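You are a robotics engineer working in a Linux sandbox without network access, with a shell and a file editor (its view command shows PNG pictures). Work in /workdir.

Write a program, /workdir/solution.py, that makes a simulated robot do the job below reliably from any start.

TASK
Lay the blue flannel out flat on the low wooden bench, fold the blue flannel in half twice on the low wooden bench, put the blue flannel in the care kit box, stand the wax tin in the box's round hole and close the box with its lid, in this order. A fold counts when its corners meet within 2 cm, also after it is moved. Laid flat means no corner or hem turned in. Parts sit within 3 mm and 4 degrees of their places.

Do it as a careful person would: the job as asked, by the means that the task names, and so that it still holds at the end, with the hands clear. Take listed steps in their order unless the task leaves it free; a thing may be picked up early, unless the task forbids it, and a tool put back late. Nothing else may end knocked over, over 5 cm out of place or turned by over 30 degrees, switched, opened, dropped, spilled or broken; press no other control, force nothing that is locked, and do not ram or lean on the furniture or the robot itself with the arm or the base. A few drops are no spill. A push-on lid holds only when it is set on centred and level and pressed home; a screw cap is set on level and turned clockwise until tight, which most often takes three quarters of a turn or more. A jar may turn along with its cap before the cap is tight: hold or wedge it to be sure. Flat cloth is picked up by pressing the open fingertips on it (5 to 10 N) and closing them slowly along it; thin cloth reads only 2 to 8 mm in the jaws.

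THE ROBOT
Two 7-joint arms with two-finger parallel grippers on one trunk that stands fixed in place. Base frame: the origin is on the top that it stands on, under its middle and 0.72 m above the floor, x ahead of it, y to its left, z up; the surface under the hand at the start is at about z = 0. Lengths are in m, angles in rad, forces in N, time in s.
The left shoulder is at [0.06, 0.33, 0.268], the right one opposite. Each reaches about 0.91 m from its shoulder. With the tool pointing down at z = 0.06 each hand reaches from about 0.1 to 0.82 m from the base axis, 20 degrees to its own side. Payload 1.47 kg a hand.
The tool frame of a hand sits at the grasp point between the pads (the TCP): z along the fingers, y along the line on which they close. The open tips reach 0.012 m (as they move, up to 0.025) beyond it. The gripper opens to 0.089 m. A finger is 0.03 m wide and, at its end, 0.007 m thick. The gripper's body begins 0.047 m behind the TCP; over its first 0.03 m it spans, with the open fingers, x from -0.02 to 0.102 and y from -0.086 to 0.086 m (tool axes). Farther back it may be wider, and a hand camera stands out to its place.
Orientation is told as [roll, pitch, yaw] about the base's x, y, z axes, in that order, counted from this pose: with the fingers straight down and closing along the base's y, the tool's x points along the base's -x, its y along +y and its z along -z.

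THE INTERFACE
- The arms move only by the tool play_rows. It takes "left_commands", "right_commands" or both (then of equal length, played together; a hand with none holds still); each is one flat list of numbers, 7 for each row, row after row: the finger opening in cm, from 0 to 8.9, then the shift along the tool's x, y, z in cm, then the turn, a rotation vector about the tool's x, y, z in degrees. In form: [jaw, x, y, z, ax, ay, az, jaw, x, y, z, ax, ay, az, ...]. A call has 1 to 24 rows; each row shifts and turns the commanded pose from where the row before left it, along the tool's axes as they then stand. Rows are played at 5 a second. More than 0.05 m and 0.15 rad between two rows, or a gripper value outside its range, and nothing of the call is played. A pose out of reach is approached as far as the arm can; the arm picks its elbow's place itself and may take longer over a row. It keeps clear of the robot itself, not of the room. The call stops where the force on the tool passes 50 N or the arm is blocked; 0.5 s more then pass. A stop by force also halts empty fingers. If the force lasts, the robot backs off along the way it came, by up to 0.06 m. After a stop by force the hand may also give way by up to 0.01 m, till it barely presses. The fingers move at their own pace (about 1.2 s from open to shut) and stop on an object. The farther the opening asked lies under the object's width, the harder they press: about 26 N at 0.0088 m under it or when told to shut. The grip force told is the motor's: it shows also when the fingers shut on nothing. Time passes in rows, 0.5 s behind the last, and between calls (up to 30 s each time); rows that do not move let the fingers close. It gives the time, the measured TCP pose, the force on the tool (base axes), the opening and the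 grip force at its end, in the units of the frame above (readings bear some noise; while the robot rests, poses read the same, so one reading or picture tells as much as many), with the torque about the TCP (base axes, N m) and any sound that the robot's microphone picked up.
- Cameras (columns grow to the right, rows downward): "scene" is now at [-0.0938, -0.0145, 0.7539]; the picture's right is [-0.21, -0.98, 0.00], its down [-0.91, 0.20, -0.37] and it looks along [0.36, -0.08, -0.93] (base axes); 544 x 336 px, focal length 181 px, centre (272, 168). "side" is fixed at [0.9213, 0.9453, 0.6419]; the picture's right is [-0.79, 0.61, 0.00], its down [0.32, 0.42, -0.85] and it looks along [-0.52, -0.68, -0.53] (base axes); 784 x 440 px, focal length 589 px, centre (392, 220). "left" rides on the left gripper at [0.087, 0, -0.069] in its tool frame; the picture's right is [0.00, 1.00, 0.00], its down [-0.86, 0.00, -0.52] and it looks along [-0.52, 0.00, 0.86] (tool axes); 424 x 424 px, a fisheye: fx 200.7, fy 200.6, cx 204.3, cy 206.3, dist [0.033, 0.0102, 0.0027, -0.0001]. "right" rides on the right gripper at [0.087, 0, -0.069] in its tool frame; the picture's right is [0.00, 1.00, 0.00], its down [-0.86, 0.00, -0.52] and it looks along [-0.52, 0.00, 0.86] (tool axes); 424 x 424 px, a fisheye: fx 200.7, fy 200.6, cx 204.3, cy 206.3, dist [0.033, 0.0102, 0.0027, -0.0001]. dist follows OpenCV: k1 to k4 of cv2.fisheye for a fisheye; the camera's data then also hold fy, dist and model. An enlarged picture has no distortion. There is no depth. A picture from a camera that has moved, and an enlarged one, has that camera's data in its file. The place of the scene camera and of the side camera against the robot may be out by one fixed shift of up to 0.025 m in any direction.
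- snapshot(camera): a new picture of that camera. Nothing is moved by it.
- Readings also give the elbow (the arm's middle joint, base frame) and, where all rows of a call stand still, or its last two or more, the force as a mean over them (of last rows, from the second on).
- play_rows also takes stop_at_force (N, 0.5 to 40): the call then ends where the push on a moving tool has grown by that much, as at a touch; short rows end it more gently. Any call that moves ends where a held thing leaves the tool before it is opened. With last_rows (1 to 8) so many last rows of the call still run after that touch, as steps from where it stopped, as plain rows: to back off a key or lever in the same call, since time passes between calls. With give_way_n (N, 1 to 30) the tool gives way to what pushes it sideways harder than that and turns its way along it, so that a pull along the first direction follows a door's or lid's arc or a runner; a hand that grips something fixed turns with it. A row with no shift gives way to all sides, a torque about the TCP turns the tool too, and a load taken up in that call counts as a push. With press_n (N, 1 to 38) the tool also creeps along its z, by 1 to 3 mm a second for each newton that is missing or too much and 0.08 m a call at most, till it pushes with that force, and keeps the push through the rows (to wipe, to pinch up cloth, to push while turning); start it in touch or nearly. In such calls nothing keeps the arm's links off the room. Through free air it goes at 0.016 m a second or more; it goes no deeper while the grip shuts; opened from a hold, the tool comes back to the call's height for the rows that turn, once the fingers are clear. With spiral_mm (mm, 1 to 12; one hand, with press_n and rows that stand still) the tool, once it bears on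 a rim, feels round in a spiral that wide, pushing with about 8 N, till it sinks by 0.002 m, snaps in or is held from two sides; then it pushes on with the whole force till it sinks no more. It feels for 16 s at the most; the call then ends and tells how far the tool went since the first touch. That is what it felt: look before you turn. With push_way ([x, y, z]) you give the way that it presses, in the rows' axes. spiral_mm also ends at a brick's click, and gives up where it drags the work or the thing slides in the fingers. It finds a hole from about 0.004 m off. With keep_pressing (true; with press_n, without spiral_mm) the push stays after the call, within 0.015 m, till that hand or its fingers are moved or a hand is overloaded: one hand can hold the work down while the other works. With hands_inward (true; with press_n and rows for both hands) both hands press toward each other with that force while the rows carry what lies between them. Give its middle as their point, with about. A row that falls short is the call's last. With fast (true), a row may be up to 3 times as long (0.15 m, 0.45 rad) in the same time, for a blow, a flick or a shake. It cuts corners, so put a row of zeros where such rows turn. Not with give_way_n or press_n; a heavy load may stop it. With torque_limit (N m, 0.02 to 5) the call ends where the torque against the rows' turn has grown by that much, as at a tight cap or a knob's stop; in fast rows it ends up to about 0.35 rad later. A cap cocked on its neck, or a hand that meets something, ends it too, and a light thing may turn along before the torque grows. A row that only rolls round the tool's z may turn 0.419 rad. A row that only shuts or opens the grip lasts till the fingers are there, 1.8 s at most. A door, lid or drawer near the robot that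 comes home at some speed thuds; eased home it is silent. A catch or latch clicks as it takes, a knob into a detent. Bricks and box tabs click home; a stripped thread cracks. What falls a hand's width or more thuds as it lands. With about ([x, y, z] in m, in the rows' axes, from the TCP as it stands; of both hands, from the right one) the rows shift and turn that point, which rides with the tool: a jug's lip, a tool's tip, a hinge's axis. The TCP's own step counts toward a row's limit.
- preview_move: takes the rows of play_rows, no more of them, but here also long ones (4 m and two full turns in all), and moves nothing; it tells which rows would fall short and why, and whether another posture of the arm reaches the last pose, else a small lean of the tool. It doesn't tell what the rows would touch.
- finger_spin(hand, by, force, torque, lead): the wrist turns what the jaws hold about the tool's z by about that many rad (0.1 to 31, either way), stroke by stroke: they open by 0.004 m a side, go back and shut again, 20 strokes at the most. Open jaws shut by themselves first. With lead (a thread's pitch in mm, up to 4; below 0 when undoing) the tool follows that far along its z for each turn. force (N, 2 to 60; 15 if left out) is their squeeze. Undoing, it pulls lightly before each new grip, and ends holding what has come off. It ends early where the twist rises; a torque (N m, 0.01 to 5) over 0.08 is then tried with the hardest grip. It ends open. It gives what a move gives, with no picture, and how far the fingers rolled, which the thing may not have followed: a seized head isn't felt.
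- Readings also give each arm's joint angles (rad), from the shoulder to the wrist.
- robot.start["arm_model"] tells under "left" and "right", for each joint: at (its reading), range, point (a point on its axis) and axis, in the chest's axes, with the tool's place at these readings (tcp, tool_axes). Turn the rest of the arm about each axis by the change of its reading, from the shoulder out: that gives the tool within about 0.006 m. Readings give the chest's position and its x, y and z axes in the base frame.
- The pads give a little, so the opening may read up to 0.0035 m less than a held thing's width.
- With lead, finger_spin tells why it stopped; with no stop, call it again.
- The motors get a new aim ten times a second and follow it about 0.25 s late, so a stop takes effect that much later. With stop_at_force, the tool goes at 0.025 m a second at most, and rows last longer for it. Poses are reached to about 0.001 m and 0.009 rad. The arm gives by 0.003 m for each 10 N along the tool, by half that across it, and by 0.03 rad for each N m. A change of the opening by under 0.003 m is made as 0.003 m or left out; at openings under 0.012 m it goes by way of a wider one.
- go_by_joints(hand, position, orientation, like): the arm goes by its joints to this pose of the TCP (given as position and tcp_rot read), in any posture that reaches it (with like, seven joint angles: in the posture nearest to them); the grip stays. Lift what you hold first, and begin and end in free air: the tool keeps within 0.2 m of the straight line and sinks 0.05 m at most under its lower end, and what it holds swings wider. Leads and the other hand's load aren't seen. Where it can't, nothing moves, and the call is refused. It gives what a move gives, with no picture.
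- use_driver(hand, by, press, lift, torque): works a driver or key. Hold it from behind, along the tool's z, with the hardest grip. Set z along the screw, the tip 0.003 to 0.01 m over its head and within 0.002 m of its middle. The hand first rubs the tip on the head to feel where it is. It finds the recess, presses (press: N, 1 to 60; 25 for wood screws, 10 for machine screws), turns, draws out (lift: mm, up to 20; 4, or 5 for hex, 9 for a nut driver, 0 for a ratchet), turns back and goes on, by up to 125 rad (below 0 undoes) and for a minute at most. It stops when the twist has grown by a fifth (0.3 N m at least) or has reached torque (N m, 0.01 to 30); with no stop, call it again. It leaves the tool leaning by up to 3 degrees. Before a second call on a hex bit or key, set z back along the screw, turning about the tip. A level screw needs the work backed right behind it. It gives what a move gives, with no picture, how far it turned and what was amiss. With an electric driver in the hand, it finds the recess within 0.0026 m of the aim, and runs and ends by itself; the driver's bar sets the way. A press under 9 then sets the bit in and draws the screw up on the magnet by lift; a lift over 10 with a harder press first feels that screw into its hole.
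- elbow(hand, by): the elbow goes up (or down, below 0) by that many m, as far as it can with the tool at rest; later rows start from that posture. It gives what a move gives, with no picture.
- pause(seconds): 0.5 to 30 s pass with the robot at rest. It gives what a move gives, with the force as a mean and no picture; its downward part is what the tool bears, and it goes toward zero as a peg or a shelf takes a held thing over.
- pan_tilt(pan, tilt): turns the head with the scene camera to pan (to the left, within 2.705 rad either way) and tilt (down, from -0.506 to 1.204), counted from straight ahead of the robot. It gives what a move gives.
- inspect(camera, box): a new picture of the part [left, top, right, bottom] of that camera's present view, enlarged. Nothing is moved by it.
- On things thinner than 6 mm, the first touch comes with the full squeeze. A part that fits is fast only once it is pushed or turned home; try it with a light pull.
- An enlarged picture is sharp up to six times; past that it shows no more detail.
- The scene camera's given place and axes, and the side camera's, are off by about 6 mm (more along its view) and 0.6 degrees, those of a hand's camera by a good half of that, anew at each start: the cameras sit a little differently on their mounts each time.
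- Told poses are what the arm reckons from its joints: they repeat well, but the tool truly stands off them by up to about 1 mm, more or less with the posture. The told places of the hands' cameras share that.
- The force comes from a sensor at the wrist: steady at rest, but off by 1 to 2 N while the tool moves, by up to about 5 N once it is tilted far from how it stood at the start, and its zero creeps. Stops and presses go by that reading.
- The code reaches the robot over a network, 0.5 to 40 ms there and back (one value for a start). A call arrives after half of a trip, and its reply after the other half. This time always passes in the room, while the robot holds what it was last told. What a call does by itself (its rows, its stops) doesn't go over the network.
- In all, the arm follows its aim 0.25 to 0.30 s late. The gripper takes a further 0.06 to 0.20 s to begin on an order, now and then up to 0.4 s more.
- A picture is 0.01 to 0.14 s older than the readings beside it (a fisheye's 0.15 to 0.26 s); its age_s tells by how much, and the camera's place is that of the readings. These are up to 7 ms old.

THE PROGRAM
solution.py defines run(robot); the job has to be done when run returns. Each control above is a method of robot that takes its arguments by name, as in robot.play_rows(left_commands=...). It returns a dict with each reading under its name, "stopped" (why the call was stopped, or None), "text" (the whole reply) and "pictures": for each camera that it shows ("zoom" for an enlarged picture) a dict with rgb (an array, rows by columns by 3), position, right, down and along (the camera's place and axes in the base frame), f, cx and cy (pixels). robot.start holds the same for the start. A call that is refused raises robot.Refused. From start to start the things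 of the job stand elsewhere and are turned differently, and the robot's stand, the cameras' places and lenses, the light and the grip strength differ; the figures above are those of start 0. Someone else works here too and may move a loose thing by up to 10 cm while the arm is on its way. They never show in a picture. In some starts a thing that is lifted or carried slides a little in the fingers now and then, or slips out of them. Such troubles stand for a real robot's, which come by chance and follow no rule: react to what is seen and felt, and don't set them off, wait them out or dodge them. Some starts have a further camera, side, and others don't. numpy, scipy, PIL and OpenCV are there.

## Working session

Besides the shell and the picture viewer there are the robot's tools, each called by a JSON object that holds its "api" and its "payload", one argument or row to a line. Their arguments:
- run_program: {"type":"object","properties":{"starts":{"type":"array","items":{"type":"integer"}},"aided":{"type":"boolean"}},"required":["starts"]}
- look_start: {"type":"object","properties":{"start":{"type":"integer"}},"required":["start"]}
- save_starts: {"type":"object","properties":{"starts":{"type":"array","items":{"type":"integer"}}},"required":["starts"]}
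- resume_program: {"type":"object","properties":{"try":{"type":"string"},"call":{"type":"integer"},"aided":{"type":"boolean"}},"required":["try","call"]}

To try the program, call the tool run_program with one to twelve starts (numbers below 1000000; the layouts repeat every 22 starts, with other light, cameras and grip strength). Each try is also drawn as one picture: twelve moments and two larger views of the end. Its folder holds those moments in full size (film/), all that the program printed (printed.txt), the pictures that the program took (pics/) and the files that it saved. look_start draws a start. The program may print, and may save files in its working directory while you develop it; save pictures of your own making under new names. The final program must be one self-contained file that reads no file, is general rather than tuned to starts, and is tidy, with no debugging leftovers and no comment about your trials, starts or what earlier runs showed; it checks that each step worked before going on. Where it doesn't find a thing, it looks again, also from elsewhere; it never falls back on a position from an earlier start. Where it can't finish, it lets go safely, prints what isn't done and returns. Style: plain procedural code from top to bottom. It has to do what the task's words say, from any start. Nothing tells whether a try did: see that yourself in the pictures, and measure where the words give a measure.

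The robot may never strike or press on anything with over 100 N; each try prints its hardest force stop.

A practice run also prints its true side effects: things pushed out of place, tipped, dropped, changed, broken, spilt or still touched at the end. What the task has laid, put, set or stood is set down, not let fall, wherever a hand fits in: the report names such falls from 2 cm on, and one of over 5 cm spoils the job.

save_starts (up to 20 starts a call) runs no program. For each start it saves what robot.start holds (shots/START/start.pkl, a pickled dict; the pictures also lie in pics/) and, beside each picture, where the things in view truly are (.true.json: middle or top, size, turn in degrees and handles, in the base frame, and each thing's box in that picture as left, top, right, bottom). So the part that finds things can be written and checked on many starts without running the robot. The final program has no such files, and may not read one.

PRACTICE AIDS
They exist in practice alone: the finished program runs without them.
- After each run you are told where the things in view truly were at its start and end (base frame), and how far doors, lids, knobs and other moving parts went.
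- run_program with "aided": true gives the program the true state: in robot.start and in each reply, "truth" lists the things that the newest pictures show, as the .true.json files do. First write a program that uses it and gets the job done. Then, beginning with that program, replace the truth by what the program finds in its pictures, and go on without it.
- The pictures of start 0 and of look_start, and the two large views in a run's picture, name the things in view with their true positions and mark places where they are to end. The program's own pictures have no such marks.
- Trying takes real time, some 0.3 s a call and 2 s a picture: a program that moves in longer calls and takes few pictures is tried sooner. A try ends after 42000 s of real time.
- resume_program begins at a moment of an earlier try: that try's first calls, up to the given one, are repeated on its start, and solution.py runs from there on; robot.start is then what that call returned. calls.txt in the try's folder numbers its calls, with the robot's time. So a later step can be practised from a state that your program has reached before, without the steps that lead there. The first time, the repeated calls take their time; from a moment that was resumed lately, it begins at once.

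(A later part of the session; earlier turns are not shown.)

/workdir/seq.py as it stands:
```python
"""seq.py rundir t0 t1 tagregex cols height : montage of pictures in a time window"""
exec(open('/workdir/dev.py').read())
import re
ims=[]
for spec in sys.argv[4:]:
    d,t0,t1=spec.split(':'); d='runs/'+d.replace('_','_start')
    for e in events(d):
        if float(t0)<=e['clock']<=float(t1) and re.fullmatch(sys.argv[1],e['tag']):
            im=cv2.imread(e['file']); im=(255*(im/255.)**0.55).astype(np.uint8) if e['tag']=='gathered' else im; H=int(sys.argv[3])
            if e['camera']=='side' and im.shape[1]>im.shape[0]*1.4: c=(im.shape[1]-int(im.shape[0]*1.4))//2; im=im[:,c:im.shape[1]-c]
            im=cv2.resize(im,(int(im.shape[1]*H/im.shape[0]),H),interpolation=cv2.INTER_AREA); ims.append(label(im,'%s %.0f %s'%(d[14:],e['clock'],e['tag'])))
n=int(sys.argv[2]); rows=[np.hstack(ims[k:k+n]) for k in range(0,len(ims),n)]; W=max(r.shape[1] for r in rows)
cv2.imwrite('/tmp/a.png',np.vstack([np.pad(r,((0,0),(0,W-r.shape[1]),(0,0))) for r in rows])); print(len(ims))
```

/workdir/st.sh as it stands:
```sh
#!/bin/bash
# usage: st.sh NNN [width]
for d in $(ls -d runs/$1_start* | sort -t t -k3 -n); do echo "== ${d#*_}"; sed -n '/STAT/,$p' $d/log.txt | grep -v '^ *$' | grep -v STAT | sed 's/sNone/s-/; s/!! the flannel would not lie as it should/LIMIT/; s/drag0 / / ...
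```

```bash
cd /workdir && ./st.sh 046 175 | grep -v "hem[012] \|diag\|tease" | head -120; ./st.sh 045 175 | grep -v "hem[012] \|diag\|tease" | head -130
```

```text
== start0
 59s s- a0.36 [ 94 106] o0.37 z50: (l2* r3) (60,56)z1.0 l2.6 (60,60)z0.0 r2.9 span262 
 169s s0 a1.00 D-3/-2 [289 293 293 294] o0.98 z7: way-60 turn-15 tip0.35 l2.9/r2.9 sym-128,-128,126,133 l2.9/r2.9 
 208s s1 a0.52 [1 4] o0.51 z11: hem l way8 turn-22 tip0.55 
   g51 l3.5/r3.5 sym120,-130,-127,118 l3.5/r3.2 
 248s s- a0.28 [40] o0.28 z18: 0(-6 9 z1) 1(20 -20 z1) 2(-5 2 z1) 3(-8 9 z4) askew0.0/1.1 peel-78/100 skim p3.5 z6.3 l6.1 skim p2.5 z6.7 l4.8 skim p1.5 z7.3 l5.1 skim p1.5 z6.
 402s s- a0.21 [73] o0.21 z55: askew0.0/1.1 peel103/124 skim p3.5 z5.1 l3.5 skim p2.5 z7.1 l1.9 skim p3.5 z4.3 r2.9 span156 
== start1
 67s s- a0.43 [125 139 207 213] o0.43 z45: (l2* r3) (60,60)z0.0 l2.6 (60,60)z0.3 r2.6 span257 
 169s s0 a1.01 D-1/-2 [292 293 296 298] o1.00 z6: way-51 turn-7 tip0.35 l5.1/r2.9 sym-131,-132,124,131 !! the fingers got a poor bite 
 280s s0 a1.01 D-1/-2 [291 296 297 298] o1.00 z6: way-47 turn0 tip0.35 l2.9/r3.2 sym-130,-130,127,132 l2.9/r2.9 
 322s s1 a0.52 [2 5] o0.51 z9: hem l way13 turn-30 tip0.55 
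   g54 l11.2/r3.5 sym122,-133,-130,122 
   g44 l11.2/r4.8 sym121,-134,-129,121 !! the fingers got a poor bite 
 388s s- a0.51 [2 7] o0.50 z17: askew0.0/0.0 peel131/242 skim p3.5 z2.6 l0.3 skim p5.5 z2.2 l2.6 skim p3.5 z3.0 r8.3 skim p2.5 z2.9 r0.0 skim p4.5 z3.0 r2.6 span262 
== start5
 66s s- a0.33 [111 130 167 202] o0.33 z47: (l2* r3) (58,50)z-0.3 l2.6 (60,50)z0.0 r3.2 span245 
 170s s0 a1.01 D1/-2 [290 293 294 297] o1.00 z8: way-54 turn-7 tip0.35 l2.9/r2.9 sym-132,-111,119,129 !! the fingers got a poor bite 
 218s s- a0.94 D10/7 [262 278 294 295] o0.93 z14: (l1* r0) (60,60)z0.4 l2.9 (60,60)z0.5 r2.9 span257 
 330s s0 a1.00 D-0/-4 [291 291 293 295] o1.00 z8: way-158 turn67 tip0.35 l2.9/r2.6 sym-130,-128,130,129 l2.9/r2.6 
 375s s1 a0.52 [2 7] o0.51 z12: hem l way104 turn-7 tip0.55 
   g51 l2.6/r3.5 sym-132,126,126,-135 
   g57 l3.5/r5.1 sym-124,106,116,-136 !! the left hand fell short 
 452s s- a0.16 [50] o0.16 z55: 0(28 -10 z6) 1(-21 2 z1) 2(-5 5 z1) 3(-2 3 z1) drag out skim p3.5 z6.8 l7.0 skim p2.5 z7.0 l4.5 skim p1.5 z8.3 l4.5 skim p1.5 z8.5 l4.5 
== start6
 88s s- a0.37 [103 103] o0.37 z46: (l2* r3) (42,60)z-0.2 l2.7 (40,60)z0.5 r2.7 span251 
 160s s- a0.83 [229 269 272 286] o0.83 z26: (lx r0*)drag17 (60,60)z-0.2 r3.2 !! no second corner can be taken 
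 236s s- a0.86 D39/40 [246 262 272 285] o0.85 z23: refused !! stopped in row 3 (left hand): the arm was blocked (arm near the other arm);  
 280s s- a0.95 D20/19 [273 280 290 292] o0.94 z13: askew0.0/0.0 peel-38/225 skim p3.5 z1.9 l3.5 skim p2.5 z2.6 l2.5 skim p3.5 z1.8 r0.0 skim p5.5 z1.6 r1.5 skim p7.5 z1.6 r2.5
 468s s0 a1.01 D-1/-1 [293 293 296 296] o1.00 z6: way-151 turn60 tip0.35 l2.7/r2.7 sym-131,-128,131,132 l2.7/r2.7 
 513s s1 a0.52 [2 5] o0.51 z9: hem l way-77 turn-15 tip0.55 
   g54 l11.5/r6.5 sym-126,126,125,-132 
   g44 l12.0/r6.0 sym-125,123,124,-133 !! the fingers got a poor bite 
 582s s- a0.51 [ 3 13] o0.50 z17: askew0.0/0.0 peel28/244 skim p3.5 z2.7 l7.3 skim p2.5 z3.1 l2.0 skim p3.5 z2.5 r0.0 skim p5.5 z2.4 r2.7 span264 LIMIT
== start7
 59s s- a0.36 [ 87 106] o0.36 z51: (l2* r3) (60,40)z0.1 l2.3 (60,60)z-0.1 r2.6 span257 
 167s s0 a1.02 D1/0 [291 294 295 296] o1.00 z7: way-54 turn-7 tip0.35 l2.6/r2.6 sym-130,-130,128,131 l2.6/r2.6 
 207s s1 a0.53 [2 4] o0.51 z9: hem l way14 turn-22 tip0.55 
   g51 l5.0/r3.3 sym130,-134,-135,129 l5.0/r3.3 
 243s s2 a0.27 [11] o0.27 z16: 0(5 2 z2) 1(1 -2 z2) 2(-6 -0 z1) 3(0 -1 z8) dress5  F-0.1 
 256s s2 a0.27 [10] o0.27 z16: 0(4 2 z3) 1(0 -2 z2) 2(-6 -1 z1) 3(1 1 z6) l6.9 l4.3 l4.3 
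 283s s2 a0.26 [12] o0.26 z23: 0(5 0 z9) 1(1 -2 z8) 2(1 2 z6) 3(-7 -1 z12) dress5  F0.2 
 296s s2 a0.26 [9] o0.26 z22: 0(4 -0 z9) 1(0 -3 z8) 2(1 2 z6) 3(-5 2 z10) @298
 l51.5 held x-9.2 z-21.0 s0.79/1.03 !! the tin has slid in the fingers l50.5 held x-0.0 z-13.0 s1.08/1.05 touch0.9 top36.4 tin off1.4 @361
 lid z11.3 t0.9 l24.1 held x0.9 z0.9 a0.3 s0.93 touch-0.4 lid z49.0 t0.5 top47.7 pressed47.7 @409
== start11
 63s s- a0.38 [103 104] o0.39 z47: (l2* r3) (60,60)z-0.7 l2.7 (60,60)z0.2 r2.7 span262 
 181s s0 a1.01 D3/1 [290 294 297 297] o1.00 z7: way-63 turn-22 tip0.35 l3.2/r2.7 sym-132,-131,126,130 l2.7/r2.7 
 226s s1 a0.52 [1 6] o0.52 z12: hem l way5 turn-22 tip0.55 
   g54 l4.5/r4.5 sym125,-130,-133,116 l4.0/r4.5 
 269s s- a0.28 [26] o0.28 z27: 0(9 0 z1) 1(7 -11 z1) 2(-6 1 z2) 3(-9 10 z4) askew0.0/1.1 peel-180/101 skim p3.5 z6.8 l2.0 skim p3.5 z6.2 r2.7 span109 
 324s s- a0.48 [  9 167 276 281] o0.47 z23: askew0.0/0.0 peel39/242 skim p3.5 z1.7 l1.5 skim p5.5 z1.3 l2.5 skim p3.5 z4.3 r2.5 span262 
 431s s0 a1.01 D-0/0 [291 292 293 298] o0.99 z6: way-156 turn68 tip0.35 l2.7/r4.5 sym132,129,-129,-130 l2.7/r2.5 
 478s s1 a0.51 [3 6] o0.51 z10: hem l way106 turn-8 tip0.55 
   g54 l4.5/r4.5 sym126,-133,-121,125 l4.5/r4.0 
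 518s s- a0.28 [23] o0.28 z26: 0(7 -4 z3) 1(9 -6 z4) 2(-9 9 z1) 3(-8 2 z1) askew0.0/1.1 peel-71/99 skim p3.5 z7.1 l2.5 skim p3.5 z7.2 r2.5 span107 LIMIT
== start12
 69s s- a0.36 [114 118] o0.36 z51: (l2* r3) (44,34)z0.1 l2.9 (60,56)z0.3 r2.9 span259 
 183s s0 a1.00 D-3/-1 [291 292 292 296] o0.98 z7: way-61 turn-22 tip0.35 l2.9/r2.9 sym-130,-133,127,130 l2.9/r2.9 
 222s s1 a0.51 [2 7] o0.51 z11: hem l way6 turn-22 tip0.55 
   g51 l2.9/r3.2 sym121,-126,-126,120 
   g57 l4.0/r3.6 sym116,-121,-115,113 l4.0/r3.6 
 278s s- a0.28 [28] o0.27 z19: 0(1 7 z3) 1(13 -13 z2) 2(-10 2 z2) 3(-3 4 z6) askew0.0/1.1 peel178/103 skim p3.5 z7.2 l2.9 skim p3.5 z6.2 r4.0 skim p2.5 z6.5 r2.9 span99 
 346s s- a0.47 [ 58 142 142 167] o0.45 z34: askew0.0/1.1 peel37/227 skim p3.5 z1.3 l2.9 skim p3.5 z3.5 r2.9 span235 
 444s s0 a1.01 D0/-4 [292 292 292 294] o0.99 z8: way-154 turn-15 tip0.35 l2.9/r3.2 sym-133,127,130,-128 l2.9/r2.9 
 483s s1 a0.52 [ 4 26] o0.51 z15: hem l way99 turn-15 tip0.55 !! the hands have no room to fold 
 500s s- a0.54 [ 4 26] o0.51 z15: askew0.0/0.0 peel26/250 skim p3.5 z2.6 l7.9 skim p2.5 z2.4 l1.6 skim p4.5 z1.9 l3.2 skim p3.5 z2.1 l2.9 skim p3.5 z2.8 r3.2 skim p2.5 z2.9 r2
== start14
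 30s s- a0.34 [104 117] o0.34 z57: (l2* rx)drag217 (60,60)z0.0 l2.3 (lx* r3) (60,60)z0.5 r3.0 span262 
 154s s0 a1.01 D-0/-1 [290 293 294 294] o0.99 z7: way-51 turn-7 tip0.35 l3.4/r2.7 sym-131,-122,118,129 !! the fingers got a poor bite 
 226s s0 a1.01 D0/-1 [291 293 294 296] o1.00 z6: way-46 turn0 tip0.35 l2.7/r2.7 sym-131,-131,128,129 l2.7/r2.7 
 265s s1 a0.52 [1 6] o0.52 z9: hem l way7 turn-38 tip0.55 
   g54 l4.9/r3.0 sym128,-129,-121,127 l4.6/r3.0 
 299s s- a0.29 [37] o0.28 z22: 0(8 -7 z1) 1(5 -3 z1) 2(-19 17 z9) 3(6 -7 z7) askew0.0/1.1 peel-171/110 skim p3.5 z7.0 l0.0 skim p5.5 z6.4 l2.7 skim p3.5 z6.5 r0.0 skim p5.5 z5
 412s s- a0.51 [ 94 143 270 271] o0.50 z30: askew0.0/1.1 peel36/224 skim p3.5 z1.6 l3.0 skim p3.5 z1.9 r2.3 span232 
 490s s0 a1.01 D0/3 [293 293 296 298] o0.99 z6: way127 turn-7 tip0.35 l2.7/r2.7 sym132,130,-131,-130 l2.7/r2.7 
 530s s1 a0.52 [2 6] o0.52 z11: hem r way-9 turn-45 tip0.55 
   g54 l3.4/r6.5 sym-130,116,117,-128 l3.4/r5.3 
 568s s- a0.28 [23] o0.28 z21: 0(7 -4 z1) 1(8 -6 z3) 2(-6 11 z6) 3(-9 -1 z1) askew0.0/1.1 peel174/101 skim p3.5 z6.5 l5.3 skim p2.5 z7.2 l2.7 skim p3.5 z6.7 r0.0 skim p5.5 z6.
== start15
 90s s- a0.39 [110 122 179 206] o0.40 z37: (l2* rx)drag221 (60,60)z0.5 l2.3 (lx* r3) (60,60)z0.0 r2.3 span257 
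 258s s0 a1.00 D-1/-2 [291 294 296 298] o1.00 z7: way-70 turn-30 tip0.35 l2.8/r2.8 sym-130,-132,126,131 l2.8/r2.8 
 300s s1 a0.52 [3 6] o0.51 z12: hem l way5 turn-15 tip0.55 
   g51 l4.8/r3.7 sym126,-134,-135,109 l4.4/r3.2 
 338s s2 a0.28 [23] o0.27 z23: 0(7 4 z1) 1(6 -10 z1) 2(-5 -2 z1) 3(-8 8 z5) dress5  F0.5 
 351s s2 a0.28 [23] o0.28 z23: 0(7 3 z1) 1(5 -10 z1) 2(-5 -3 z1) 3(-7 9 z4) l3.7 l3.2 l3.2 
 379s s2 a0.25 [16] o0.26 z30: 0(6 1 z9) 1(3 -5 z8) 2(-1 4 z7) 3(-8 -0 z14) dress4  F0.0 
 392s s2 a0.26 [15] o0.26 z29: 0(6 1 z9) 1(3 -5 z8) 2(-1 3 z7) 3(-8 1 z12) @394
 l52.0 held x0.4 z-13.0 s1.05/0.83 touch9.2 spiral-3.2 top36.3 tin off1.1 @454
 lid z10.9 t0.6 l23.9 held x-0.6 z0.5 a0.2 s0.96 touch-0.4 lid z47.8 t0.5 top47.3 pressed47.3 @502
== start17
 94s s- a0.49 [115 149 222 236] o0.49 z52: (l2* r3) (60,60)z-0.1 l2.3 (60,60)z-0.3 r2.6 span267 
 200s s0 a1.02 D-3/-2 [289 294 295 295] o1.00 z7: way-48 turn-7 tip0.35 l2.6/r2.6 sym-130,-130,123,130 l2.6/r2.6 
 239s s1 a0.53 [2 4] o0.51 z11: hem l way13 turn-30 tip0.55 
   g54 l7.3/r3.3 sym121,-126,-125,122 l4.0/r3.3 
 280s s2 a0.28 [19] o0.27 z20: 0(-0 5 z1) 1(7 -11 z2) 2(-8 -0 z1) 3(1 7 z4) dress5  F0.4 
 293s s2 a0.28 [20] o0.27 z20: 0(0 4 z1) 1(8 -11 z2) 2(-8 -0 z1) 3(0 8 z3) l3.6 l3.6 l3.6 
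 320s s2 a0.26 [14] o0.26 z28: 0(-3 3 z8) 1(7 -7 z8) 2(-3 3 z6) 3(-1 2 z11) dress5  F0.4 
 333s s2 a0.27 [14] o0.26 z28: 0(-3 2 z8) 1(7 -8 z8) 2(-3 2 z6) 3(-0 4 z9) @335
 l52.1 !! stopped in row 6 (left hand): the held thing left the tool;  l50.2 held x0.4 z-13.0 s1.08/1.10 touch0.0 top36.5 tin off1.5 @433
 lid z13.3 t0.5 l24.1 held x-0.1 z0.8 a0.1 s0.96 touch2.9 spiral-3.3 lid z49.9 t0.7 top47.5 pressed47.5 @501
== start22
 61s s- a0.36 [ 95 106] o0.37 z50: (l2* r3) (60,56)z-0.5 l2.8 (60,60)z-0.2 r2.3 span257 
 189s s0 a1.01 D-5/-2 [295 296 297 297] o1.00 z6: way-64 turn-22 tip0.35 l2.8/r2.8 sym-129,-134,128,132 l2.8/r2.8 
 229s s1 a0.52 [2 3] o0.51 z12: hem l way3 turn-22 tip0.55 
   g51 l2.3/r6.4 sym127,-136,-133,128 
   g57 l3.9/r6.0 sym116,-127,-120,117 l3.9/r4.4 
 294s s- a0.28 [29] o0.27 z21: 0(-5 5 z2) 1(17 -9 z1) 2(-9 1 z1) 3(-3 3 z8) askew0.0/1.1 peel176/93 skim p3.5 z7.8 l2.8 skim p3.5 z6.1 r2.3 span101 
 349s s- a0.48 [11 27] o0.48 z18: askew0.0/1.1 peel34/234 skim p3.5 z2.5 l0.0 skim p5.5 z2.3 l2.8 skim p3.5 z2.7 r2.8 span254 
 496s s0 a0.98 D5/-4 [283 285 288 292] o0.96 z16: way-119 turn15 tip0.35 l2.8/r2.8 sym-130,126,126,-129 l2.8/r2.8 
 535s s1 a0.52 [ 4 22] o0.51 z13: hem l way-6 turn22 tip0.55 
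   g51 l8.5/r3.7 sym121,112,-133,-133 l4.4/r3.7 
 572s s2 a0.28 [24] o0.27 z27: 0(3 11 z19) 1(-4 -12 z12) 2(6 0 z1) 3(-4 0 z6) dress5  F0.1 LIMIT
== start23
 73s s- a0.43 [125 139 208 212] o0.43 z45: (l2* r3) (60,60)z-0.1 l2.9 (60,60)z-0.3 r2.9 span257 
 179s s0 a1.00 D-1/-3 [289 292 294 295] o1.00 z8: way-50 turn-7 tip0.35 l2.9/r2.4 sym-131,-131,125,130 l2.9/r2.4 
 218s s1 a0.51 [2 4] o0.51 z10: hem l way3 turn-38 tip0.55 
   g54 l3.5/r4.0 sym116,-130,-128,116 l3.5/r4.0 
 260s s- a0.29 [45] o0.29 z16: 0(-6 11 z1) 1(22 -21 z1) 2(-6 -2 z2) 3(-9 11 z4) askew0.0/1.1 peel-90/102 skim p3.5 z6.5 l0.0 skim p5.5 z6.5 l3.5 skim p4.5 z5.9 l2.4 skim p3.5 
 371s s- a0.24 [78] o0.24 z37: askew0.0/1.1 peel-29/88 skim p3.5 z6.7 l2.9 skim p3.5 z5.6 r4.0 skim p2.5 z6.5 r3.3 skim p1.5 z7.1 r9.2 skim p1.5 z6.2 r4.4 span84 
== start2
 95s s- a0.39 [102 130 180 231] o0.39 z50: (l2* r3) (24,60)z0.2 l2.4 (36,34)z0.2 r2.8 span267 
 207s s0 a1.01 D-2/-3 [289 294 295 296] o0.99 z7: way-55 turn-15 tip0.35 l2.8/r2.8 sym-130,-130,126,131 l2.8/r2.8 
 245s s1 a0.52 [3 4] o0.51 z11: hem l lower 01 bow4.9 
  P c0 in10 p22 st3 g51 dr6 l5.9/r3.5 W5.9 z2.5 low35 top37 len291 
  P c8 in10 p11 st3 g51 dr0 l2.8/r3.8 W2.8 z2.9 low36 top37 len275 
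  P c-8 in25 p11 st3 g51 dr6 l11.5/r3.5 W11.5 z2.7 low19 top21 len277 
  P c4 in10 p11 st9 g51 dr6 l11.5/r3.2 W11.5 z2.7 low20 top20 len284 
  P c-4 in25 p22 st3 g51 dr0 l11.9/r3.8 W11.9 z2.4 low33 top35 len275 
  P c8 in25 p11 st9 g51 dr0 l11.2/r9.5 W11.2 z2.5 low18 top18 len276 
  P c-8 in25 p11 st3 g45 dr0 l3.8/r3.8 W3.8 z2.4 low17 top22 len279 
  P c0 in10 p11 st3 g45 dr6 l11.2/r3.2 W11.2 z2.7 low27 top28 len270 
 420s s- a0.46 [ 4 10] o0.46 z22: hem l way10 turn-30 tip0.55 
   in10 p16 l11.2/r3.8 sym124,-127,-118,127 
   in5 p16 l11.5/r4.9 sym125,-128,-119,128 !! the fingers got a poor bite 
 465s s- a0.44 [ 5 13] o0.44 z20: askew0.0/0.0 peel131/225 skim p3.5 z2.8 l2.8 skim p3.5 z2.8 r0.0 skim p5.5 z2.6 r0.7 skim p7.5 z2.3 r1.8 !! stopped in row 3 (right hand): th
 603s s- a0.50 [ 7 19] o0.49 z18:
== start3
 90s s- a0.42 [120 161 163 214] o0.41 z53: (l1* rx)drag361 (60,60)z0.4 l2.9 (lx* r0) (54,46)z0.1 r2.4 span251 
 213s s0 a1.03 D9/4 [292 293 296 296] o1.00 z8: way133 turn0 tip0.35 l2.9/r2.9 sym-133,-133,129,129 l2.9/r2.9 
 252s s1 a0.53 [4 6] o0.52 z9: hem r lower 13 bow2.5 
  P c0 in10 p11 st9 g51 dr6 l4.3/r4.3 W4.3 z2.5 low35 top35 len285 
  P c8 in25 p22 st9 g45 dr0 l3.6/r3.6 W3.6 z2.1 low30 top31 len269 
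  P c-8 in10 p22 st3 g51 dr6 l10.0/r4.0 W4.0 z2.0 low25 top27 len263 
  P c4 in25 p11 st3 g45 dr0 l4.3/r11.5 W11.5 z2.5 low17 top19 len262 
  P c-4 in25 p22 st3 g45 dr6 l6.7/r2.4 W2.4 z1.9 low24 top24 len260 
  P c8 in10 p22 st9 g45 dr6 l4.8/r11.5 W11.5 z2.6 low12 top14 len257 
  P c-8 in10 p22 st9 g51 dr0 l3.2/r6.0 W6.0 z2.2 low30 top30 len249 
  P c0 in25 p11 st9 g45 dr6 l4.0/r4.3 W4.3 z2.3 low28 top29 len256 
 439s s- a0.47 [6 7] o0.46 z20: hem r way-10 turn-53 tip0.55 
   in10 p16 l4.0/r5.3 sym110,-117,-123,105 l4.0/r4.8 
 475s s- a0.27 [14] o0.27 z13: 0:(4 4 z5) 1:(-8 -3 z1) 2:(1 -4 z2) 3:(2 2 z4) dress F-0.3 
 489s s- a0.27 [14] o0.27 z13: 0:(4 4 z5) 1:(-8 -3 z1) 2:(2 -4 z2) 3:(2 2 z4) askew0.0/1.1 peel174/107 skim p3.5 z6.0 l0.8 skim p5.5 z6.1 l0.4 skim p7.5 z5.9 l2.4 skim p3.5 z6
 581s s- a0.55 [116 171 208 240] o0.53 z35:
== start4
 59s s- a0.38 [107 113] o0.38 z46: (l2* r3) (60,60)z0.2 l2.9 (60,60)z0.2 r2.9 span262 
 174s s0 a1.01 D-1/-3 [288 292 295 295] o0.99 z8: way-51 turn-7 tip0.35 l2.9/r2.9 sym-130,-129,126,130 l2.9/r2.9 
 214s s1 a0.52 [2 4] o0.51 z10: hem l lower 01 bow5.5 
  P c0 in25 p22 st3 g51 dr0 l4.3/r9.6 W4.3 z2.4 low36 top36 len294 
  P c8 in10 p22 st3 g45 dr0 no room 
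  P c-8 in10 p22 st9 g45 dr6 l3.5/r4.1 W3.5 z2.1 low32 top34 len280 
  P c4 in10 p11 st3 g51 dr0 l11.6/r3.5 W11.6 z2.7 low24 top24 len277 
  P c-4 in25 p22 st9 g45 dr0 l4.9/r2.0 W4.9 z2.1 low27 top27 len270 
  P c8 in10 p22 st9 g51 dr0 l7.5/r4.3 W7.5 z2.3 low18 top17 len271 
  P c-8 in25 p11 st3 g51 dr6 l11.3/r3.2 W11.3 z2.5 low15 top18 len273 
  P c0 in25 p22 st3 g45 dr6 l11.3/r9.9 W11.3 z2.4 low25 top24 len269 
 371s s- a0.46 [ 7 10] o0.45 z18: askew0.0/0.0 peel128/228 skim p3.5 z2.8 l2.3 skim p3.5 z2.9 r0.0 skim p5.5 z2.6 r1.7 span272 
 577s s- a0.96 D39/23 [259 286 291 294] o0.96 z14:
== start8
 56s s- a0.37 [108 114] o0.37 z52: (l2* r3) (60,38)z0.4 l2.7 (60,60)z-0.5 r2.7 span249 
 248s s0 a1.01 D7/1 [288 290 292 295] o0.99 z9: way-53 turn-15 tip0.35 l2.7/r2.7 sym-131,-133,127,126 l2.7/r2.7 
 292s s1 a0.52 [ 9 10] o0.51 z15: hem l lower 01 bow7.3 
  P c0 in25 p11 st3 g45 dr0 l4.0/r3.6 W4.0 z2.3 low33 top37 len289 
  P c8 in10 p22 st3 g51 dr6 l11.6/r4.4 W11.6 z2.5 low43 top44 len265 
  P c-8 in10 p22 st3 g45 dr0 l11.6/r4.0 W11.6 z2.3 low14 top17 len266 
  P c4 in25 p22 st3 g45 dr6 l3.6/r7.2 W3.6 z2.0 low18 top19 len266 
  P c-4 in10 p11 st3 g45 dr6 l11.6/r6.0 W11.6 z2.4 low13 top13 len275 
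  P c8 in10 p11 st9 g45 dr0 no room 
  P c-8 in25 p22 st9 g51 dr6 l12.4/r7.2 W12.4 z2.2 low22 top26 len269 
  P c0 in25 p22 st3 g51 dr0 !! refused: the controller broke the call off; the robot may have moved 
 513s s- a0.44 [14 15] o0.43 z35: askew0.0/0.0 peel146/187 skim p3.5 z2.4 l0.0 skim p5.5 z1.9 l2.4 skim p3.5 z2.1 r2.4 span255 LIMIT 
 582s s- a0.84 D35/32 [244 244 275 276] o0.83 z29:
== start9
 57s s- a0.35 [106 108] o0.36 z47: (l2* r3) (60,60)z0.9 l2.9 (60,60)z-0.2 r2.9 span262 
 193s s0 a1.00 D1/-1 [289 293 295 296] o0.99 z7: way-53 turn-15 tip0.35 l2.9/r2.9 sym-129,-131,126,131 l2.9/r2.9 
 232s s1 a0.52 [2 5] o0.51 z12: hem l lower 01 bow4.7 
  P c0 in25 p22 st9 g51 dr6 l6.4/r3.2 W6.4 z3.0 low56 top59 len276 
  P c8 in10 p11 st9 g51 dr6 l11.6/r4.1 W11.6 z3.0 low28 top27 len263 
  P c-8 in25 p11 st3 g45 dr0 l8.7/r4.3 W8.7 z4.2 low12 top20 len266 
  P c4 in10 p11 st9 g45 dr0 l11.3/r10.7 W11.3 z3.3 low16 top15 len266 
  P c-4 in10 p11 st3 g45 dr6 l11.6/r3.5 W11.6 z3.1 low19 top21 len266 
  P c8 in10 p22 st3 g51 dr6 l3.2/r6.1 W3.2 z2.3 low26 top26 len260 
  P c-8 in25 p11 st9 g51 dr0 l11.9/r10.4 W11.9 z3.4 low10 top18 len267 
  P c0 in25 p11 st9 g45 dr6 l10.4/r7.2 W10.4 z3.1 low27 top28 len246 
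 409s s- a0.44 [ 6 10] o0.44 z18: hem l way10 turn-30 tip0.55 
   in10 p16 l10.7/r9.6 sym120,-119,-109,124 
   in5 p16 l9.9/r10.4 sym119,-120,-110,122 !! the fingers got a poor bite 
 457s s- a0.44 [ 5 10] o0.44 z18: askew0.0/0.0 peel131/207 skim p3.5 z3.3 l2.3 skim p3.5 z2.3 r3.2 skim p2.5 z2.6 r2.9 span251 
 579s s- a1.01 D-2/-4 [289 296 297 297] o1.00 z5:
== start10
 68s s- a0.41 [153 170 182 200] o0.41 z43: (l2* r3)drag51 (50,60)z-0.6 l2.7 (lx* r3) (60,60)z0.0 r2.7 span257 
 222s s0 a1.01 D2/1 [291 293 296 296] o1.00 z7: way-62 turn-22 tip0.35 l2.7/r2.7 sym-131,-132,126,130 l2.7/r2.7 
 265s s1 a0.52 [2 4] o0.52 z10: hem l lower 01 bow2.7 
  P c0 in25 p11 st3 g51 dr6 l5.2/r12.4 W5.2 z2.3 low36 top46 len295 
  P c8 in25 p22 st3 g51 dr0 no room 
  P c-8 in25 p11 st9 g51 dr0 l4.8/r3.6 W4.8 z2.2 low33 top33 len277 
  P c4 in10 p11 st9 g51 dr6 l2.4/r10.8 W2.4 z2.5 low18 top19 len266 
  P c-4 in25 p22 st9 g45 dr0 l4.0/r4.0 W4.0 z2.1 low18 top18 len262 
  P c8 in10 p11 st3 g45 dr6 l10.4/r4.0 W10.4 z2.4 low15 top18 len268 
  P c-8 in25 p22 st3 g45 dr6 l6.8/r4.0 W6.8 z2.2 low19 top21 len260 
  P c0 in25 p11 st3 g45 dr0 l4.0/r10.4 W4.0 z2.0 low24 top28 len260 
 429s s- a0.45 [ 4 15] o0.45 z20: askew0.0/0.0 peel121/217 skim p3.5 z2.7 l0.4 skim p5.5 z2.3 l2.7 skim p3.5 z2.5 r2.0 span261 
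 525s s- a0.92 D-5/-6 [272 283 290 293] o0.91 z24: (l1* r0) (60,60)z0.1 l2.7 (60,60)z0.4 r2.7 span262 LIMIT 
 597s s- a0.99 D11/4 [284 287 287 291] o0.98 z14:
== start13
 60s s- a0.36 [110 124 141 207] o0.36 z56: (l2* r3) (46,60)z0.2 l2.9 (60,60)z0.2 r2.9 span267 
 175s s0 a1.00 D-2/-4 [288 293 294 294] o0.99 z7: way-54 turn-7 tip0.35 l2.9/r2.9 sym-131,-132,123,128 l2.9/r2.9 
 214s s1 a0.52 [2 4] o0.51 z11: hem l lower 01 bow5.9 
  P c0 in10 p11 st9 g45 dr0 l5.2/r3.2 W5.2 z2.3 low30 top34 len291 
  P c8 in10 p22 st9 g45 dr6 no room 
  P c-8 in10 p22 st3 g51 dr6 l8.5/r3.6 W8.5 z2.9 low33 top37 len276 
  P c4 in10 p22 st3 g45 dr0 l11.6/r3.6 W11.6 z2.5 low18 top20 len278 
  P c-4 in25 p22 st9 g51 dr6 l4.4/r3.2 W4.4 z2.4 low38 top39 len263 
  P c8 in10 p22 st9 g51 dr0 no room 
  P c-8 in10 p11 st3 g51 dr0 l11.6/r4.4 W11.6 z2.5 low20 top27 len263 
  P c0 in25 p11 st9 g45 dr6 l11.6/r4.0 W11.6 z2.7 low8 top8 len280 
 344s s- a0.47 [8 8] o0.45 z23: hem l way12 turn-30 tip0.55 
   in10 p16 l11.6/r12.3 sym123,-134,-127,114 
   in5 p16 l11.2/r6.4 sym122,-132,-126,113 !! the fingers got a poor bite 
 392s s- a0.47 [8 9] o0.47 z18: askew0.0/0.0 peel136/227 skim p3.5 z2.7 l1.6 skim p5.5 z2.0 l2.9 skim p3.5 z2.5 r2.9 span259 
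 506s s0 a1.02 D-2/-3 [293 294 296 296] o1.00 z7: way-59 turn-15 tip0.35 l2.9/r3.2 sym-130,-132,128,131 l2.9/r2.9 
 544s s1 a0.52 [2 2] o0.51 z10: hem l way9 turn-22 tip0.55 
   in10 p16 l6.4/r4.4 sym131,-133,-133,131 l6.0/r4.4 
 589s s2 a0.27 [11] o0.27 z18: l6.0 l4.8 l4.8 
 614s s2 a0.25 [10] o0.26 z27: 
 618s s- a0.25 [10] o0.26 z27:
== start16
 58s s- a0.33 [ 90 116] o0.33 z45: (l2* r3) (46,60)z0.3 l2.7 (60,56)z0.2 r2.7 span257 
 171s s0 a1.00 D-0/-2 [291 293 293 294] o0.98 z7: way-56 turn-15 tip0.35 l3.3/r2.7 sym-132,-131,128,129 l3.3/r2.7 
 210s s1 a0.52 [2 6] o0.52 z10: hem l lower 01 bow7.9 
  P c0 in10 p11 st3 g45 dr6 l2.7/r4.5 W2.7 z2.4 low32 top38 len288 
  P c8 in25 p11 st3 g51 dr6 l4.5/r12.9 W4.5 z2.9 low43 top53 len262 
  P c-8 in10 p11 st3 g51 dr0 l3.9/r3.6 W3.9 z2.7 low20 top23 len257 
  P c4 in25 p11 st3 g45 dr0 l11.1/r9.6 W11.1 z2.8 low11 top13 len265 
  P c-4 in10 p11 st9 g45 dr0 l10.8/r4.8 W10.8 z2.6 low23 top24 len264 
  P c8 in10 p22 st9 g45 dr6 no room 
  P c-8 in10 p22 st3 g51 dr6 l11.1/r3.9 W11.1 z2.5 low17 top16 len263 
  P c0 in10 p22 st9 g51 dr0 l11.7/r10.8 W11.7 z2.6 low9 top13 len283 
 364s s- a0.47 [ 4 26] o0.47 z17: askew0.0/0.0 peel136/229 skim p3.5 z2.6 l6.9 skim p2.5 z2.9 l2.7 skim p3.5 z2.7 r0.0 skim p5.5 z2.5 r0.9 skim p7.5 z2.3 r2.7 span249 
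 512s s0 a1.02 D1/-1 [294 294 295 296] o1.00 z6: way-50 turn-7 tip0.35 l2.7/r2.7 sym-132,-133,127,129 l2.7/r2.7 
```

```bash
cd /workdir && python3 seq.py 'scoop lifted|box landed|zoom' 6 300 056_52:280:310 056_57:275:306 056_55:288:320 056_63:255:285 057_13:250:280; for r in 039 040 043 044 045 046 047 048 053; do ./st.sh $r 400 | grep -oE " l[0-9.]+ l[0-9.]+ l[0-9.]+" | tr '\n' ';'; echo $r; done
```

```text
20
 l10.1 l9.5 l10.5; l7.5 l4.3 l4.3; l11.2 l11.2 l10.8; l4.8 l4.0 l4.0; l11.7 l11.1 l11.1; l4.8 l4.0 l4.0; l4.3 l4.0 l4.0;039
 l10.9 l10.5 l10.9; l7.2 l4.3 l4.3; l7.6 l4.4 l4.4; l6.9 l4.8 l4.8; l7.7 l4.0 l4.0; l7.6 l4.4 l4.0; l5.6 l4.8 l4.8;040
 l8.1 l4.1 l4.1; l10.8 l10.0 l10.4; l7.5 l4.4 l4.4; l3.7 l3.7 l3.7; l7.1 l4.8 l5.3; l10.1 l3.9 l3.9;043
044
 l6.0 l4.8 l4.8; l6.9 l4.5 l4.5;045
 l6.9 l4.3 l4.3; l3.7 l3.2 l3.2; l3.6 l3.6 l3.6;046
 l3.6 l3.2 l3.2; l3.6 l3.3 l3.3;047
 l8.8 l6.1 l3.6;048
 l4.1 l3.5 l3.5; l8.0 l4.0 l4.0; l10.1 l3.2 l4.0;053
```

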